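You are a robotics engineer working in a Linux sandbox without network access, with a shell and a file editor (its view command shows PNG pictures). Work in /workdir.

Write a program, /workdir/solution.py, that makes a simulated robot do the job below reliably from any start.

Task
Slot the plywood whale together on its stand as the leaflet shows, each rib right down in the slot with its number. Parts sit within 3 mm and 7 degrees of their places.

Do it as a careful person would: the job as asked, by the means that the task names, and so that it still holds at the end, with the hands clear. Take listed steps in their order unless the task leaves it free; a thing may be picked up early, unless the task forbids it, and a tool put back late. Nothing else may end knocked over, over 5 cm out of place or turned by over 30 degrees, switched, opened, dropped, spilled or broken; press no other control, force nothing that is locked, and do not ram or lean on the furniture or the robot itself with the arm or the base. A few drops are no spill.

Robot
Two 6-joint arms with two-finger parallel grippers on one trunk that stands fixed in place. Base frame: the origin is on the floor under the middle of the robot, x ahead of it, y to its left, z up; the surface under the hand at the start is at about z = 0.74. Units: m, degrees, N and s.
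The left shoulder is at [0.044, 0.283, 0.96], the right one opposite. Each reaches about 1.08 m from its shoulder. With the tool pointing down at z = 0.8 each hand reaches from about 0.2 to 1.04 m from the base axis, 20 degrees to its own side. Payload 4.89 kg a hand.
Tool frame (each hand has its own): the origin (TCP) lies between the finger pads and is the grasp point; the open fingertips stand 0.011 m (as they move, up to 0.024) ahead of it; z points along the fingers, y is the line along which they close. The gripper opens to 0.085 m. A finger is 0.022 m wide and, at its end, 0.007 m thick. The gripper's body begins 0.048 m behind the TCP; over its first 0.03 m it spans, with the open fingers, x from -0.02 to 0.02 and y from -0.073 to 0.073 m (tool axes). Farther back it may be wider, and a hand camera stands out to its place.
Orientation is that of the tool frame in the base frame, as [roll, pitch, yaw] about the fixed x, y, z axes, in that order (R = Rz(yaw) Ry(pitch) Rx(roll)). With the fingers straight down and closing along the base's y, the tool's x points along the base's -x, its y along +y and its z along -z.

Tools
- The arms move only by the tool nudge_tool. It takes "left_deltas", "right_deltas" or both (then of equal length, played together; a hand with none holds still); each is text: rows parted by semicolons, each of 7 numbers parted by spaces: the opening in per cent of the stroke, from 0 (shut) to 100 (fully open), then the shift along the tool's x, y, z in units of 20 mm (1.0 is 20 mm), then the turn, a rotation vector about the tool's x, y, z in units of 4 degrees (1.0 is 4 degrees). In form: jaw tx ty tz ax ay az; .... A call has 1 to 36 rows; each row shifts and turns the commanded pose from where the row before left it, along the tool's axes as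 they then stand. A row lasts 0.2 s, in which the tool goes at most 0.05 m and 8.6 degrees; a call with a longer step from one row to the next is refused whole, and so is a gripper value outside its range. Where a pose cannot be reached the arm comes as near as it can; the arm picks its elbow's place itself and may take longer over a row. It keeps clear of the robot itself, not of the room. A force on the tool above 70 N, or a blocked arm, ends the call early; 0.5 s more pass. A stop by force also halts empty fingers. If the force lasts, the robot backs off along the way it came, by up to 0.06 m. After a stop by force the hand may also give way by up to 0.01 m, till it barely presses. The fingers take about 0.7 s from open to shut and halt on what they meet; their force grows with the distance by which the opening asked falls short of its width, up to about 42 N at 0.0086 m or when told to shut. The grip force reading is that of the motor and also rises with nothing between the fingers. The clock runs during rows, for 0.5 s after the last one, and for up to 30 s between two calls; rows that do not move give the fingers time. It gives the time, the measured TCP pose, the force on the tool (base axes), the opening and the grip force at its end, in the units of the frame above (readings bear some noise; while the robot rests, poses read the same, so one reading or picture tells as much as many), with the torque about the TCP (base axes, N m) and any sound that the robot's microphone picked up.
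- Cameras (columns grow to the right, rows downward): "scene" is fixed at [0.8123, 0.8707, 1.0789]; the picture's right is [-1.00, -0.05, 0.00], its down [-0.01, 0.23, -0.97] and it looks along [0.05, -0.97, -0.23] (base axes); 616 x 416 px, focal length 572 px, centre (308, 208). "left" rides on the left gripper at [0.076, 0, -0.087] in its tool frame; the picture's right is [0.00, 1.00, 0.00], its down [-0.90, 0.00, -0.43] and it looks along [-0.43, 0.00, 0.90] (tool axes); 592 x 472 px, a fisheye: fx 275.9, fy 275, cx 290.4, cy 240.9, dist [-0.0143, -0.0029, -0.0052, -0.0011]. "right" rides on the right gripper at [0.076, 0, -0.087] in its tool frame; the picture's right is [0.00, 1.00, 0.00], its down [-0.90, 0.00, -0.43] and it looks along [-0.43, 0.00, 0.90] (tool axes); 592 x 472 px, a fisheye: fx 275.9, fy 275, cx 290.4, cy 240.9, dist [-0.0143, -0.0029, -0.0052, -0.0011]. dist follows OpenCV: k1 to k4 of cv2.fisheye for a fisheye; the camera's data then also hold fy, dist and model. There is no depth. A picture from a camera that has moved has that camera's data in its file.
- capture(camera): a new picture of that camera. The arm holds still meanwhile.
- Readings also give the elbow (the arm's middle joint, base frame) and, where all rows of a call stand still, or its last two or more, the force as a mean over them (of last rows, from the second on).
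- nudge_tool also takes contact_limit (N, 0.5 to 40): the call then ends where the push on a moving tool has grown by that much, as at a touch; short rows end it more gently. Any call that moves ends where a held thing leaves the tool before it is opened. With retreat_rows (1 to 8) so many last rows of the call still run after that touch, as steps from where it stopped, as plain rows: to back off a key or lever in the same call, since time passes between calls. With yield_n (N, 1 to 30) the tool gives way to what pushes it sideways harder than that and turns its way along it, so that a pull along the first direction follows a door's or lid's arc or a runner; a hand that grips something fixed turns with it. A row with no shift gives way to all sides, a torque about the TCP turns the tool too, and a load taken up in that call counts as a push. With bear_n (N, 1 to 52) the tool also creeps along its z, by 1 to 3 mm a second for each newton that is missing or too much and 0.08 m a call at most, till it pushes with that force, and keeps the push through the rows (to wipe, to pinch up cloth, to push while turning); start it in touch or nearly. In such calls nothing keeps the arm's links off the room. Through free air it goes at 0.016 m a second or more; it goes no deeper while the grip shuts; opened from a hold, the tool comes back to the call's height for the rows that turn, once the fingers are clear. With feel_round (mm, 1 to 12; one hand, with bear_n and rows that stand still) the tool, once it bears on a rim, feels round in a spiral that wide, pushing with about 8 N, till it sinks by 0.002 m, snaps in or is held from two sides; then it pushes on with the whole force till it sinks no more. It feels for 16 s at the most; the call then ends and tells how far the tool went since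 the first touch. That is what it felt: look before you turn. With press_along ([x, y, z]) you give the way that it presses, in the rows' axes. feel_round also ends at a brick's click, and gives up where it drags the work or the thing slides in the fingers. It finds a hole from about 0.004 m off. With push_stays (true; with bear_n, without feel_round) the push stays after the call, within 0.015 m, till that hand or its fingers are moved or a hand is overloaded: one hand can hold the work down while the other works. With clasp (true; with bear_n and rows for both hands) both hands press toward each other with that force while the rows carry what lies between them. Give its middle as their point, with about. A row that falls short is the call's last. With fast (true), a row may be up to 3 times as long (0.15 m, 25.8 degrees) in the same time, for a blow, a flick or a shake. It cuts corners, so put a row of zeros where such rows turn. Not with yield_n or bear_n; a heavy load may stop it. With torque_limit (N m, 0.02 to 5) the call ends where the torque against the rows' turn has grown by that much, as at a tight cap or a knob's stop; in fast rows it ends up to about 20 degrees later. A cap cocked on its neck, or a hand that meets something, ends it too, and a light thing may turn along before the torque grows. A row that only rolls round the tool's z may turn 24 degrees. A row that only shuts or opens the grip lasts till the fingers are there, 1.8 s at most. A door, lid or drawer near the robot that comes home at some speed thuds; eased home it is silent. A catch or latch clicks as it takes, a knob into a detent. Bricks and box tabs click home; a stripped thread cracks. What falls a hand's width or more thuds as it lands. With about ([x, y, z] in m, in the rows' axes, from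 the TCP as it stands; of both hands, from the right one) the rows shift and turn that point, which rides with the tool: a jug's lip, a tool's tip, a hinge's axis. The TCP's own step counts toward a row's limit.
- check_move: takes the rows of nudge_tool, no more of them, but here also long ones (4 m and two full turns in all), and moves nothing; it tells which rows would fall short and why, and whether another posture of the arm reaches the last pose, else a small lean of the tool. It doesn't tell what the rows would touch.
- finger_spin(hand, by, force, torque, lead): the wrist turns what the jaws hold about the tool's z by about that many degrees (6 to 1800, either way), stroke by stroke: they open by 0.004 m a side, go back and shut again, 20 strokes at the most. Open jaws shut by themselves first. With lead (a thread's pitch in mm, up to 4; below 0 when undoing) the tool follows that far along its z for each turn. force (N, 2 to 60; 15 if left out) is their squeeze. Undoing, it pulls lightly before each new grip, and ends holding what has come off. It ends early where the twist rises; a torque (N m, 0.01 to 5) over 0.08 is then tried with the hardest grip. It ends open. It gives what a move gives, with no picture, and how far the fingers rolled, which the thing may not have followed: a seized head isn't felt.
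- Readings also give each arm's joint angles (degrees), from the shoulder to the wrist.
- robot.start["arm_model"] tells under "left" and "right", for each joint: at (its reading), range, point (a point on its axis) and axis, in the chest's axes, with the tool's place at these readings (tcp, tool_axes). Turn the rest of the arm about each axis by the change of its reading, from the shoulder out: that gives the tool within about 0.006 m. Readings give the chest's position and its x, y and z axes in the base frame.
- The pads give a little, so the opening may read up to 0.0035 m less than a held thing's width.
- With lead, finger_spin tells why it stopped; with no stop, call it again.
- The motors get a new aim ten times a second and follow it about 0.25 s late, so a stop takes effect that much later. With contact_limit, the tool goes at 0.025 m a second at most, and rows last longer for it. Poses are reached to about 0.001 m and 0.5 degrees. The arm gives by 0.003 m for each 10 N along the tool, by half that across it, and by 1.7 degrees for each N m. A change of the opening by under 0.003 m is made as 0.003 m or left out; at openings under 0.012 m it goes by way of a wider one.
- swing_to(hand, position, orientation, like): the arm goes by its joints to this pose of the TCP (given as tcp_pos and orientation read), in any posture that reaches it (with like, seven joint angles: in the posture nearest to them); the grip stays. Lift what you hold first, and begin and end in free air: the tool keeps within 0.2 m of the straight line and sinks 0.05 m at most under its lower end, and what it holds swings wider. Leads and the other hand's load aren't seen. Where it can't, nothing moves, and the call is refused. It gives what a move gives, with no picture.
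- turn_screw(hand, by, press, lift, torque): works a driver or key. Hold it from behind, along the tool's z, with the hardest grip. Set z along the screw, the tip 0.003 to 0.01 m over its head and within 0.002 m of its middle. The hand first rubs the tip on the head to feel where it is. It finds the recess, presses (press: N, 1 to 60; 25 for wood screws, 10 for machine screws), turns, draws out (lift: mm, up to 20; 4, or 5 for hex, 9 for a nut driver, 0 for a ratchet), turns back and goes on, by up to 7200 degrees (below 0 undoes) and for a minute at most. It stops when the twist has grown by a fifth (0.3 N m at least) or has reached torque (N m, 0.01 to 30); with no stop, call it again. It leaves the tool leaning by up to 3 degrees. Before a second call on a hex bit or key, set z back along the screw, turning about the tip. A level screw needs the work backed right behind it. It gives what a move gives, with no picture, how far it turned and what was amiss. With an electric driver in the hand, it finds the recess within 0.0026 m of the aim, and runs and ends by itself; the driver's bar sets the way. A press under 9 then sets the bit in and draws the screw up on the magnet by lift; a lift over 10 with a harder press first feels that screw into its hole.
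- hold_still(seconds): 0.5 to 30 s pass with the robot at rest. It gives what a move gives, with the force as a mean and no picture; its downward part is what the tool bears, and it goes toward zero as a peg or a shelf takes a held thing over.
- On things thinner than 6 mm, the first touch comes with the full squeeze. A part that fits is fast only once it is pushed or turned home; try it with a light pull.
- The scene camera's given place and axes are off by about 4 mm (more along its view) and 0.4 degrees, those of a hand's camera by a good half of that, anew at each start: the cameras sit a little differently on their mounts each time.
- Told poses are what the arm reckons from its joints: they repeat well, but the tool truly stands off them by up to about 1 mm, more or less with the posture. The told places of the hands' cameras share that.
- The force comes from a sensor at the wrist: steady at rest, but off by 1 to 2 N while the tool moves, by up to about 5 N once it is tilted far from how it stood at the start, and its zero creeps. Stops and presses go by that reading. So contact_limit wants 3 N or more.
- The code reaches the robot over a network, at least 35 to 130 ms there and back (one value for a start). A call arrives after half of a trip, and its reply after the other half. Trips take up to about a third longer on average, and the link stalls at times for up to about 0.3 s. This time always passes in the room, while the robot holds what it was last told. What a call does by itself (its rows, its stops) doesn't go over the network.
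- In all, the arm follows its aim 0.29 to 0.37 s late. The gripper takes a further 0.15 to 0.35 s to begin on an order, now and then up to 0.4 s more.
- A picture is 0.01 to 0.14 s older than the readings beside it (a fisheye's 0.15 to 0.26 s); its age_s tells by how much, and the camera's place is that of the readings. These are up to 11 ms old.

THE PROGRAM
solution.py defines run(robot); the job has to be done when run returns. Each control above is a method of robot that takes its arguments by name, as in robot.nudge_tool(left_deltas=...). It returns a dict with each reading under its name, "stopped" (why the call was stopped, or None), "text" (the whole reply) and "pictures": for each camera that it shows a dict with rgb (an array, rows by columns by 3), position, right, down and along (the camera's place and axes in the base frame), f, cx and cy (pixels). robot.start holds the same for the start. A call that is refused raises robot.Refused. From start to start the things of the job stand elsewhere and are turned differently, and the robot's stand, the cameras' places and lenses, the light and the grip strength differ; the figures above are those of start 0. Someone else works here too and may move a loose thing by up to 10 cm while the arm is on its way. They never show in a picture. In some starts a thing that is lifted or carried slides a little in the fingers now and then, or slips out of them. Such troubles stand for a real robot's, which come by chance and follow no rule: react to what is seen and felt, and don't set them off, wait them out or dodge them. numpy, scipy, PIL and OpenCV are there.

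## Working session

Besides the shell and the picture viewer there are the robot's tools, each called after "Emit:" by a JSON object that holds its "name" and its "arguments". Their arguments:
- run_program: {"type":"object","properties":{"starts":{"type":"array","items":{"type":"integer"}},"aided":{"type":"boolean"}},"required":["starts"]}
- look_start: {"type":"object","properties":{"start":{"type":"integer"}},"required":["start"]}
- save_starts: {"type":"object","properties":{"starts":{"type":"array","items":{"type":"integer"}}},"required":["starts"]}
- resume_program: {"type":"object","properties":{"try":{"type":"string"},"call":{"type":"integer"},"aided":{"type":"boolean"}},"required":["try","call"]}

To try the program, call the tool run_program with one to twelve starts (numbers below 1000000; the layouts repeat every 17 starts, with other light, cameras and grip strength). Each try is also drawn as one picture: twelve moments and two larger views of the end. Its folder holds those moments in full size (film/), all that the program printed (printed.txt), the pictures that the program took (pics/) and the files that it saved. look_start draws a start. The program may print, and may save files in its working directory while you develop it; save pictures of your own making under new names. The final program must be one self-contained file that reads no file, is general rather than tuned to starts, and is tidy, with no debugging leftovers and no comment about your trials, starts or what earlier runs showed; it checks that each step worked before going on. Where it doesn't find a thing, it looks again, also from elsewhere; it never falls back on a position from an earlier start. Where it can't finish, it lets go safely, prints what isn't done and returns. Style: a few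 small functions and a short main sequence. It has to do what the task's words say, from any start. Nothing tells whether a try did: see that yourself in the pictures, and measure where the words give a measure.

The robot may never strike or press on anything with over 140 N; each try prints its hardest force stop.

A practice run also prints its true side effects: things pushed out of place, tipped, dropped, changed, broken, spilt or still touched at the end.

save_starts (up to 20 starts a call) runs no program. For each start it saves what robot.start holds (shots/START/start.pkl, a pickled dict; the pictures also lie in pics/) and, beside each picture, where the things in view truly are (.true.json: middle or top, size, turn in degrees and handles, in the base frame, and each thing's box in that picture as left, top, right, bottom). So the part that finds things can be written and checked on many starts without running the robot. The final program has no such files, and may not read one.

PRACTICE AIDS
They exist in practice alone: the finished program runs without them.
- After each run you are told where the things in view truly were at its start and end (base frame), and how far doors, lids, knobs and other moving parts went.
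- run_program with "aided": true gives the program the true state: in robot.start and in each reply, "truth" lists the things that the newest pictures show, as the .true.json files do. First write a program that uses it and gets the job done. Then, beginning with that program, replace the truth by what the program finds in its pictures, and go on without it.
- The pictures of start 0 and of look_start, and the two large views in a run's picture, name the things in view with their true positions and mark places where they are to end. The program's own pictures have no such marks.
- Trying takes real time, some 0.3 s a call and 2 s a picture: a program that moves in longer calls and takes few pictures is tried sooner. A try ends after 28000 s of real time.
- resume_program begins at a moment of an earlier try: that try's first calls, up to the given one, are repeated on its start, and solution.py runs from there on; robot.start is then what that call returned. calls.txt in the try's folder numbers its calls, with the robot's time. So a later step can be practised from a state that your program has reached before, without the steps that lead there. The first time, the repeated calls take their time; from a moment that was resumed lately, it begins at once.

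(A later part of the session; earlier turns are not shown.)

Emit:
{"name": "run_program", "arguments": {"starts": [140,141,142,143,144,145,146,147], "aided": true}}

```text
start 140: the program ran to its end; ended at 2015 s after 806 calls; force stops 0; side effects: none; picture: runs/048_start140/film.png
truly, at the start (base frame, m): whale stand middle [0.85, -0.111, 0.752], turned -107.0 degrees; forked post middle [0.697, 0.222, 0.788], turned 19.0 degrees; forked post middle [0.725, -0.379, 0.788], turned -16.0 degrees; whale spine middle [0.984, -0.109, 0.798], turned -90.0 degrees; whale rib middle [0.847, 0.248, 0.793], turned 19.0 degrees; whale rib middle [0.846, -0.504, 0.791], turned -16.0 degrees; whale rib middle [0.8, -0.39, 0.788], turned -16.0 degrees; whale rib middle [0.808, 0.129, 0.785], turned 19.0 degrees; whale rib middle [0.875, -0.4, 0.782], turned -16.0 degrees; whale rib middle [0.882, 0.146, 0.778], turned 19.0 degrees; whale rib middle [0.772, -0.491, 0.775], turned -16.0 degrees; whale rib middle [0.774, 0.229, 0.771], turned 19.0 degrees; whale rib middle [0.701, -0.466, 0.768], turned -16.0 degrees; whale rib middle [0.721, 0.153, 0.764], turned 19.0 degrees; water spout middle [0.742, 0.09, 0.779], turned 19.0 degrees; tail fluke middle [1.069, -0.42, 0.757], turned 14.0 degrees
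truly, at the end (base frame, m): whale stand middle [0.91, -0.131, 0.752], turned -93.0 degrees; forked post middle [0.915, -0.04, 0.792], turned 87.0 degrees; forked post middle [0.905, -0.222, 0.792], turned -93.0 degrees; whale spine middle [0.91, -0.147, 0.849], turned -93.0 degrees; whale rib middle [0.81, -0.133, 0.743], turned -133.0 degrees; whale rib middle [0.846, -0.504, 0.791], turned -16.0 degrees; whale rib middle [0.8, -0.39, 0.788], turned -16.0 degrees; whale rib middle [0.808, 0.129, 0.785], turned 19.0 degrees; whale rib middle [0.91, -0.131, 0.829], turned -92.0 degrees; whale rib middle [0.882, 0.146, 0.778], turned 19.0 degrees; whale rib middle [0.772, -0.491, 0.775], turned -16.0 degrees; whale rib middle [0.774, 0.229, 0.771], turned 19.0 degrees; whale rib middle [0.905, -0.235, 0.836], turned 86.0 degrees; whale rib middle [0.72, 0.153, 0.764], turned 19.0 degrees; water spout middle [0.918, 0.001, 0.886], turned 88.0 degrees; tail fluke middle [1.069, -0.42, 0.757], turned 14.0 degrees
post 1: let fall
post 1: the left arm did not get there: fell short
rib 1: let fall
rib 1: the fingers did not get hold of it
rib 1: the rib 1 is not where it was
rib 1: the fingers did not get hold of it
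rib 1: the rib 1 is not where it was
rib 1: the fingers did not get hold of it
rib 1: the rib 1 is not where it was
rib 1: the fingers did not get hold of it
rib 1: the rib 1 is not where it was
rib 1: the fingers did not get hold of it
rib 1: the rib 1 is not where it was
Stopped the rib 1 could not be fitted
rib 5: let fall
spout: let fall
not seated ['rib 1']

start 141: the program ran to its end; ended at 1429 s after 601 calls; force stops 0; side effects: none; picture: runs/048_start141/film.png
truly, at the start (base frame, m): whale stand middle [0.832, 0.028, 0.752], turned -90.0 degrees; forked post middle [0.695, 0.374, 0.788], turned -4.0 degrees; forked post middle [0.641, -0.294, 0.788], turned -4.0 degrees; whale spine middle [0.953, 0.056, 0.798], turned -87.0 degrees; whale rib middle [0.842, 0.339, 0.793], turned -4.0 degrees; whale rib middle [0.784, -0.393, 0.791], turned -4.0 degrees; whale rib middle [0.717, -0.29, 0.788], turned -4.0 degrees; whale rib middle [0.76, 0.245, 0.785], turned -4.0 degrees; whale rib middle [0.792, -0.286, 0.782], turned -4.0 degrees; whale rib middle [0.834, 0.231, 0.778], turned -4.0 degrees; whale rib middle [0.709, -0.395, 0.775], turned -4.0 degrees; whale rib middle [0.768, 0.35, 0.771], turned -4.0 degrees; whale rib middle [0.635, -0.384, 0.768], turned -4.0 degrees; whale rib middle [0.689, 0.301, 0.764], turned -4.0 degrees; water spout middle [0.684, 0.234, 0.779], turned -4.0 degrees; tail fluke middle [0.887, -0.349, 0.757], turned 4.0 degrees
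truly, at the end (base frame, m): whale stand middle [0.832, 0.028, 0.752], turned -90.0 degrees; forked post middle [0.832, 0.118, 0.792], turned -90.0 degrees; forked post middle [0.832, -0.064, 0.792], turned -90.0 degrees; whale spine middle [0.832, 0.011, 0.849], turned -90.0 degrees; whale rib middle [0.843, 0.339, 0.793], turned -4.0 degrees; whale rib middle [0.832, 0.105, 0.838], turned -90.0 degrees; whale rib middle [0.832, 0.079, 0.835], turned 90.0 degrees; whale rib middle [0.76, 0.245, 0.785], turned -4.0 degrees; whale rib middle [0.792, -0.287, 0.782], turned -4.0 degrees; whale rib middle [0.834, 0.231, 0.778], turned -4.0 degrees; whale rib middle [0.709, -0.396, 0.775], turned -4.0 degrees; whale rib middle [0.768, 0.35, 0.771], turned -4.0 degrees; whale rib middle [0.832, -0.077, 0.836], turned -89.0 degrees; whale rib middle [0.689, 0.301, 0.764], turned -4.0 degrees; water spout middle [0.684, 0.234, 0.779], turned -4.0 degrees; tail fluke middle [0.832, -0.167, 0.893], turned -90.0 degrees
spine: let fall
rib 2: let fall
rib 9: let fall
fluke: let fall
fluke: it has slipped out of the fingers
not seated []

start 142: the program ran to its end; ended at 1690 s after 614 calls; force stops 0; side effects: none; picture: runs/048_start142/film.png
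truly, at the start (base frame, m): whale stand middle [0.778, -0.079, 0.752], turned -78.0 degrees; forked post middle [0.672, 0.261, 0.788], turned 1.0 degrees; forked post middle [0.7, -0.33, 0.788], turned -27.0 degrees; whale spine middle [0.95, -0.025, 0.798], turned -84.0 degrees; whale rib middle [0.822, 0.24, 0.793], turned 1.0 degrees; whale rib middle [0.794, -0.476, 0.791], turned -27.0 degrees; whale rib middle [0.771, -0.355, 0.788], turned -27.0 degrees; whale rib middle [0.748, 0.139, 0.785], turned 1.0 degrees; whale rib middle [0.843, -0.38, 0.782], turned -27.0 degrees; whale rib middle [0.823, 0.131, 0.778], turned 1.0 degrees; whale rib middle [0.724, -0.448, 0.775], turned -27.0 degrees; whale rib middle [0.747, 0.244, 0.771], turned 1.0 degrees; whale rib middle [0.659, -0.41, 0.768], turned -27.0 degrees; whale rib middle [0.672, 0.188, 0.764], turned 1.0 degrees; water spout middle [0.673, 0.121, 0.779], turned 1.0 degrees; tail fluke middle [0.928, -0.36, 0.757], turned -2.0 degrees
truly, at the end (base frame, m): whale stand middle [0.778, -0.079, 0.752], turned -78.0 degrees; forked post middle [0.759, 0.01, 0.792], turned -78.0 degrees; forked post middle [0.797, -0.168, 0.792], turned -78.0 degrees; whale spine middle [0.782, -0.095, 0.849], turned -78.0 degrees; whale rib middle [0.822, 0.24, 0.793], turned 1.0 degrees; whale rib middle [0.794, -0.476, 0.791], turned -27.0 degrees; whale rib middle [0.768, -0.028, 0.835], turned 102.0 degrees; whale rib middle [0.748, 0.139, 0.785], turned 1.0 degrees; whale rib middle [0.843, -0.38, 0.782], turned -27.0 degrees; whale rib middle [0.823, 0.131, 0.778], turned 1.0 degrees; whale rib middle [0.644, -0.606, 0.766], turned -27.0 degrees; whale rib middle [0.747, 0.244, 0.771], turned 1.0 degrees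; whale rib middle [0.8, -0.181, 0.836], turned -79.0 degrees; whale rib middle [0.751, -0.399, 0.763], turned -25.0 degrees; water spout middle [0.751, 0.05, 0.886], turned 102.0 degrees; tail fluke middle [0.928, -0.36, 0.757], turned -2.0 degrees
post 2: let fall
rib 3: let fall
rib 10: let fall
Stopped the rib 10 could not be fitted
spout: let fall
not seated ['rib 10']

start 143: the program ran to its end; ended at 3356 s after 1217 calls; force stops 0; side effects: wh rib1 on the floor; picture: runs/048_start143/film.png
truly, at the start (base frame, m): whale stand middle [0.743, -0.018, 0.752], turned -70.0 degrees; forked post middle [0.724, 0.348, 0.788], turned 5.0 degrees; forked post middle [0.69, -0.255, 0.788], turned -13.0 degrees; whale spine middle [0.944, 0.077, 0.798], turned -93.0 degrees; whale rib middle [0.876, 0.338, 0.793], turned 5.0 degrees; whale rib middle [0.817, -0.375, 0.791], turned -13.0 degrees; whale rib middle [0.765, -0.263, 0.788], turned -13.0 degrees; whale rib middle [0.81, 0.232, 0.785], turned 5.0 degrees; whale rib middle [0.841, -0.27, 0.782], turned -13.0 degrees; whale rib middle [0.886, 0.23, 0.778], turned 5.0 degrees; whale rib middle [0.742, -0.365, 0.775], turned -13.0 degrees; whale rib middle [0.801, 0.336, 0.771], turned 5.0 degrees; whale rib middle [0.67, -0.343, 0.768], turned -13.0 degrees; whale rib middle [0.731, 0.275, 0.764], turned 5.0 degrees; water spout middle [0.737, 0.208, 0.779], turned 5.0 degrees; tail fluke middle [0.957, -0.358, 0.757], turned -24.0 degrees
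truly, at the end (base frame, m): whale stand middle [0.743, -0.017, 0.752], turned -70.0 degrees; forked post middle [0.712, 0.069, 0.792], turned -70.0 degrees; forked post middle [0.773, -0.102, 0.792], turned -70.0 degrees; whale spine middle [0.748, -0.032, 0.849], turned -70.0 degrees; whale rib middle [0.956, 1.548, 0.003], turned 143.0 degrees; whale rib middle [0.817, -0.375, 0.791], turned -13.0 degrees; whale rib middle [0.725, 0.032, 0.835], turned -70.0 degrees; whale rib middle [0.734, 0.008, 0.832], turned 109.0 degrees; whale rib middle [0.841, -0.269, 0.782], turned -13.0 degrees; whale rib middle [0.886, 0.23, 0.778], turned 5.0 degrees; whale rib middle [0.742, -0.365, 0.775], turned -13.0 degrees; whale rib middle [0.801, 0.336, 0.771], turned 5.0 degrees; whale rib middle [0.67, -0.343, 0.768], turned -13.0 degrees; whale rib middle [0.731, 0.275, 0.764], turned 5.0 degrees; water spout middle [0.737, 0.208, 0.779], turned 5.0 degrees; tail fluke middle [0.808, -0.199, 0.893], turned -70.0 degrees
spine: let fall
rib 1: let fall
rib 1: it is nowhere to be seen
Stopped the rib 1 could not be fitted
rib 4: let fall
fluke: let fall
fluke: it has slipped out of the fingers
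fluke: it has slipped out of the fingers
not seated ['rib 1']

start 144: the program ran to its end; ended at 926 s after 347 calls; force stops 0; side effects: wh post1 on the floor; picture: runs/048_start144/film.png
truly, at the start (base frame, m): whale stand middle [0.844, 0.052, 0.752], turned -97.0 degrees; forked post middle [0.691, 0.381, 0.788], turned 13.0 degrees; forked post middle [0.729, -0.195, 0.788], turned -16.0 degrees; whale spine middle [0.977, 0.091, 0.798], turned -96.0 degrees; whale rib middle [0.842, 0.392, 0.793], turned 13.0 degrees; whale rib middle [0.848, -0.322, 0.791], turned -16.0 degrees; whale rib middle [0.803, -0.207, 0.788], turned -16.0 degrees; whale rib middle [0.791, 0.278, 0.785], turned 13.0 degrees; whale rib middle [0.878, -0.218, 0.782], turned -16.0 degrees; whale rib middle [0.866, 0.287, 0.778], turned 13.0 degrees; whale rib middle [0.774, -0.307, 0.775], turned -16.0 degrees; whale rib middle [0.768, 0.38, 0.771], turned 13.0 degrees; whale rib middle [0.703, -0.282, 0.768], turned -16.0 degrees; whale rib middle [0.707, 0.31, 0.764], turned 13.0 degrees; water spout middle [0.722, 0.245, 0.779], turned 13.0 degrees; tail fluke middle [1.018, -0.213, 0.757], turned -6.0 degrees
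truly, at the end (base frame, m): whale stand middle [0.844, 0.052, 0.752], turned -97.0 degrees; forked post middle [0.582, 0.319, 0.003], turned -51.0 degrees; forked post middle [0.729, -0.195, 0.788], turned -16.0 degrees; whale spine middle [0.977, 0.091, 0.798], turned -96.0 degrees; whale rib middle [0.842, 0.392, 0.793], turned 13.0 degrees; whale rib middle [0.848, -0.322, 0.791], turned -16.0 degrees; whale rib middle [0.803, -0.207, 0.788], turned -16.0 degrees; whale rib middle [0.791, 0.278, 0.785], turned 13.0 degrees; whale rib middle [0.878, -0.218, 0.782], turned -16.0 degrees; whale rib middle [0.866, 0.287, 0.778], turned 13.0 degrees; whale rib middle [0.774, -0.307, 0.775], turned -16.0 degrees; whale rib middle [0.768, 0.38, 0.771], turned 13.0 degrees; whale rib middle [0.703, -0.282, 0.768], turned -16.0 degrees; whale rib middle [0.707, 0.309, 0.764], turned 12.0 degrees; water spout middle [0.722, 0.245, 0.779], turned 13.0 degrees; tail fluke middle [1.018, -0.213, 0.757], turned -6.0 degrees
post 1: let fall
post 1: it is nowhere to be seen
Stopped the post 1 could not be fitted
not seated ['post 1', 'rib 2', 'rib 6', 'fluke']

start 145: the program did not end by itself; ended at 564 s after 212 calls; force stops 0; side effects: wh post1 on the floor; picture: runs/048_start145/film.png
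truly, at the start (base frame, m): whale stand middle [0.758, 0.006, 0.752], turned -71.0 degrees; forked post middle [0.694, 0.377, 0.788], turned -8.0 degrees; forked post middle [0.72, -0.237, 0.788], turned -4.0 degrees; whale spine middle [0.966, 0.01, 0.798], turned -87.0 degrees; whale rib middle [0.839, 0.333, 0.793], turned -8.0 degrees; whale rib middle [0.863, -0.336, 0.791], turned -4.0 degrees; whale rib middle [0.795, -0.233, 0.788], turned -4.0 degrees; whale rib middle [0.751, 0.244, 0.785], turned -8.0 degrees; whale rib middle [0.871, -0.228, 0.782], turned -4.0 degrees; whale rib middle [0.824, 0.226, 0.778], turned -8.0 degrees; whale rib middle [0.788, -0.337, 0.775], turned -4.0 degrees; whale rib middle [0.766, 0.348, 0.771], turned -8.0 degrees; whale rib middle [0.714, -0.327, 0.768], turned -4.0 degrees; whale rib middle [0.684, 0.305, 0.764], turned -8.0 degrees; water spout middle [0.674, 0.239, 0.779], turned -8.0 degrees; tail fluke middle [0.984, -0.318, 0.757], turned 1.0 degrees
truly, at the end (base frame, m): whale stand middle [0.758, 0.006, 0.752], turned -71.0 degrees; forked post middle [0.58, 1.107, 0.003], turned 34.0 degrees; forked post middle [0.787, -0.08, 0.793], turned -71.0 degrees; whale spine middle [0.966, 0.01, 0.798], turned -87.0 degrees; whale rib middle [0.839, 0.333, 0.793], turned -8.0 degrees; whale rib middle [0.863, -0.336, 0.791], turned -4.0 degrees; whale rib middle [0.795, -0.233, 0.788], turned -4.0 degrees; whale rib middle [0.75, 0.244, 0.785], turned -8.0 degrees; whale rib middle [0.871, -0.228, 0.782], turned -4.0 degrees; whale rib middle [0.824, 0.226, 0.778], turned -8.0 degrees; whale rib middle [0.788, -0.337, 0.775], turned -4.0 degrees; whale rib middle [0.765, 0.348, 0.771], turned -8.0 degrees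; whale rib middle [0.714, -0.327, 0.768], turned -4.0 degrees; whale rib middle [0.683, 0.305, 0.764], turned -8.0 degrees; water spout middle [0.674, 0.238, 0.779], turned -8.0 degrees; tail fluke middle [0.984, -0.318, 0.757], turned 1.0 degrees
post 2: it has slipped out of the fingers

start 146: the program ran to its end; ended at 2954 s after 1019 calls; force stops 0; side effects: wh rib1 on the floor; picture: runs/048_start146/film.png
truly, at the start (base frame, m): whale stand middle [0.798, -0.043, 0.752], turned -76.0 degrees; forked post middle [0.672, 0.287, 0.788], turned 0.0 degrees; forked post middle [0.688, -0.357, 0.788], turned -23.0 degrees; whale spine middle [0.965, 0.023, 0.798], turned -79.0 degrees; whale rib middle [0.822, 0.264, 0.793], turned 0.0 degrees; whale rib middle [0.792, -0.496, 0.791], turned -23.0 degrees; whale rib middle [0.761, -0.377, 0.788], turned -23.0 degrees; whale rib middle [0.748, 0.164, 0.785], turned 0.0 degrees; whale rib middle [0.834, -0.397, 0.782], turned -23.0 degrees; whale rib middle [0.823, 0.156, 0.778], turned 0.0 degrees; whale rib middle [0.72, -0.473, 0.775], turned -23.0 degrees; whale rib middle [0.747, 0.269, 0.771], turned 0.0 degrees; whale rib middle [0.653, -0.44, 0.768], turned -23.0 degrees; whale rib middle [0.673, 0.214, 0.764], turned 0.0 degrees; water spout middle [0.673, 0.147, 0.779], turned 0.0 degrees; tail fluke middle [0.963, -0.292, 0.757], turned 13.0 degrees
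truly, at the end (base frame, m): whale stand middle [0.798, -0.044, 0.752], turned -76.0 degrees; forked post middle [0.775, 0.044, 0.792], turned -76.0 degrees; forked post middle [0.82, -0.132, 0.792], turned 104.0 degrees; whale spine middle [0.801, -0.059, 0.849], turned -76.0 degrees; whale rib middle [0.778, 0.032, 0.838], turned 104.0 degrees; whale rib middle [0.761, -0.377, 0.788], turned -23.0 degrees; whale rib middle [0.748, 0.164, 0.785], turned 0.0 degrees; whale rib middle [0.834, -0.397, 0.782], turned -23.0 degrees; whale rib middle [0.823, 0.156, 0.778], turned 0.0 degrees; whale rib middle [0.72, -0.473, 0.775], turned -23.0 degrees; whale rib middle [0.653, -0.44, 0.768], turned -23.0 degrees; whale rib middle [0.673, 0.214, 0.764], turned 0.0 degrees; water spout middle [0.673, 0.147, 0.779], turned 0.0 degrees; tail fluke middle [0.963, -0.292, 0.757], turned 13.0 degrees; slotted rack middle [0.741, -0.423, 0.75], turned -113.0 degrees
post 2: let fall
rib 1: let fall
rib 1: it is nowhere to be seen
Stopped the rib 1 could not be fitted
rib 2: let fall
rib 8: let fall
rib 8: it is nowhere to be seen
Stopped the rib 8 could not be fitted
not seated ['rib 1', 'rib 8']

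start 147: the program ran to its end; ended at 5993 s after 2045 calls; force stops 0; side effects: wh rib5 on the floor; picture: runs/048_start147/film.png
truly, at the start (base frame, m): whale stand middle [0.76, 0.037, 0.752], turned -73.0 degrees; forked post middle [0.699, 0.37, 0.788], turned 5.0 degrees; forked post middle [0.681, -0.204, 0.788], turned -1.0 degrees; whale spine middle [0.939, 0.107, 0.798], turned -90.0 degrees; whale rib middle [0.851, 0.361, 0.793], turned 5.0 degrees; whale rib middle [0.829, -0.294, 0.791], turned -1.0 degrees; whale rib middle [0.756, -0.195, 0.788], turned -1.0 degrees; whale rib middle [0.785, 0.254, 0.785], turned 5.0 degrees; whale rib middle [0.831, -0.187, 0.782], turned -1.0 degrees; whale rib middle [0.86, 0.253, 0.778], turned 5.0 degrees; whale rib middle [0.754, -0.3, 0.775], turned -1.0 degrees; whale rib middle [0.776, 0.359, 0.771], turned 5.0 degrees; whale rib middle [0.679, -0.294, 0.768], turned -1.0 degrees; whale rib middle [0.706, 0.298, 0.764], turned 5.0 degrees; water spout middle [0.712, 0.231, 0.779], turned 5.0 degrees; tail fluke middle [1.045, -0.168, 0.757], turned 23.0 degrees
truly, at the end (base frame, m): whale stand middle [0.76, 0.037, 0.752], turned -73.0 degrees; forked post middle [0.734, 0.124, 0.792], turned -73.0 degrees; forked post middle [0.787, -0.05, 0.792], turned -73.0 degrees; whale spine middle [0.765, 0.022, 0.849], turned -73.0 degrees; whale rib middle [0.851, 0.361, 0.793], turned 5.0 degrees; whale rib middle [0.829, -0.294, 0.791], turned -1.0 degrees; whale rib middle [0.745, 0.087, 0.835], turned -72.0 degrees; whale rib middle [0.76, -0.249, 0.783], turned 110.0 degrees; whale rib middle [0.299, -0.894, 0.036], turned -28.0 degrees; whale rib middle [0.86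, 0.253, 0.778], turned 5.0 degrees; whale rib middle [0.754, -0.302, 0.775], turned -1.0 degrees; whale rib middle [0.79, -0.063, 0.836], turned -74.0 degrees; whale rib middle [0.706, 0.298, 0.764], turned 5.0 degrees; water spout middle [0.722, 0.163, 0.886], turned 107.0 degrees; tail fluke middle [0.748, -0.19, 0.763], turned -70.0 degrees; slotted rack middle [0.78, 0.309, 0.75], turned -85.0 degrees
rib 4: let fall
rib 4: the rib 4 is not where it was
rib 4: the rib 4 is not where it was
rib 4: the rib 4 is not where it was
rib 4: it has slipped out of the fingers
rib 4: it has slipped out of the fingers
rib 4: it has been moved
Stopped the rib 4 could not be fitted
rib 5: let fall
rib 5: it is nowhere to be seen
Stopped the rib 5 could not be fitted
spout: let fall
fluke: the fluke is not where it was
fluke: there is no grip within reach
fluke: there is no grip within reach
fluke: there is no grip within reach
fluke: there is no grip within reach
fluke: there is no grip within reach
fluke: there is no grip within reach
fluke: there is no grip within reach
fluke: there is no grip within reach
fluke: there is no grip within reach
fluke: there is no grip within reach
Stopped the fluke could not be fitted
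not seated ['rib 4', 'rib 5', 'fluke']
```

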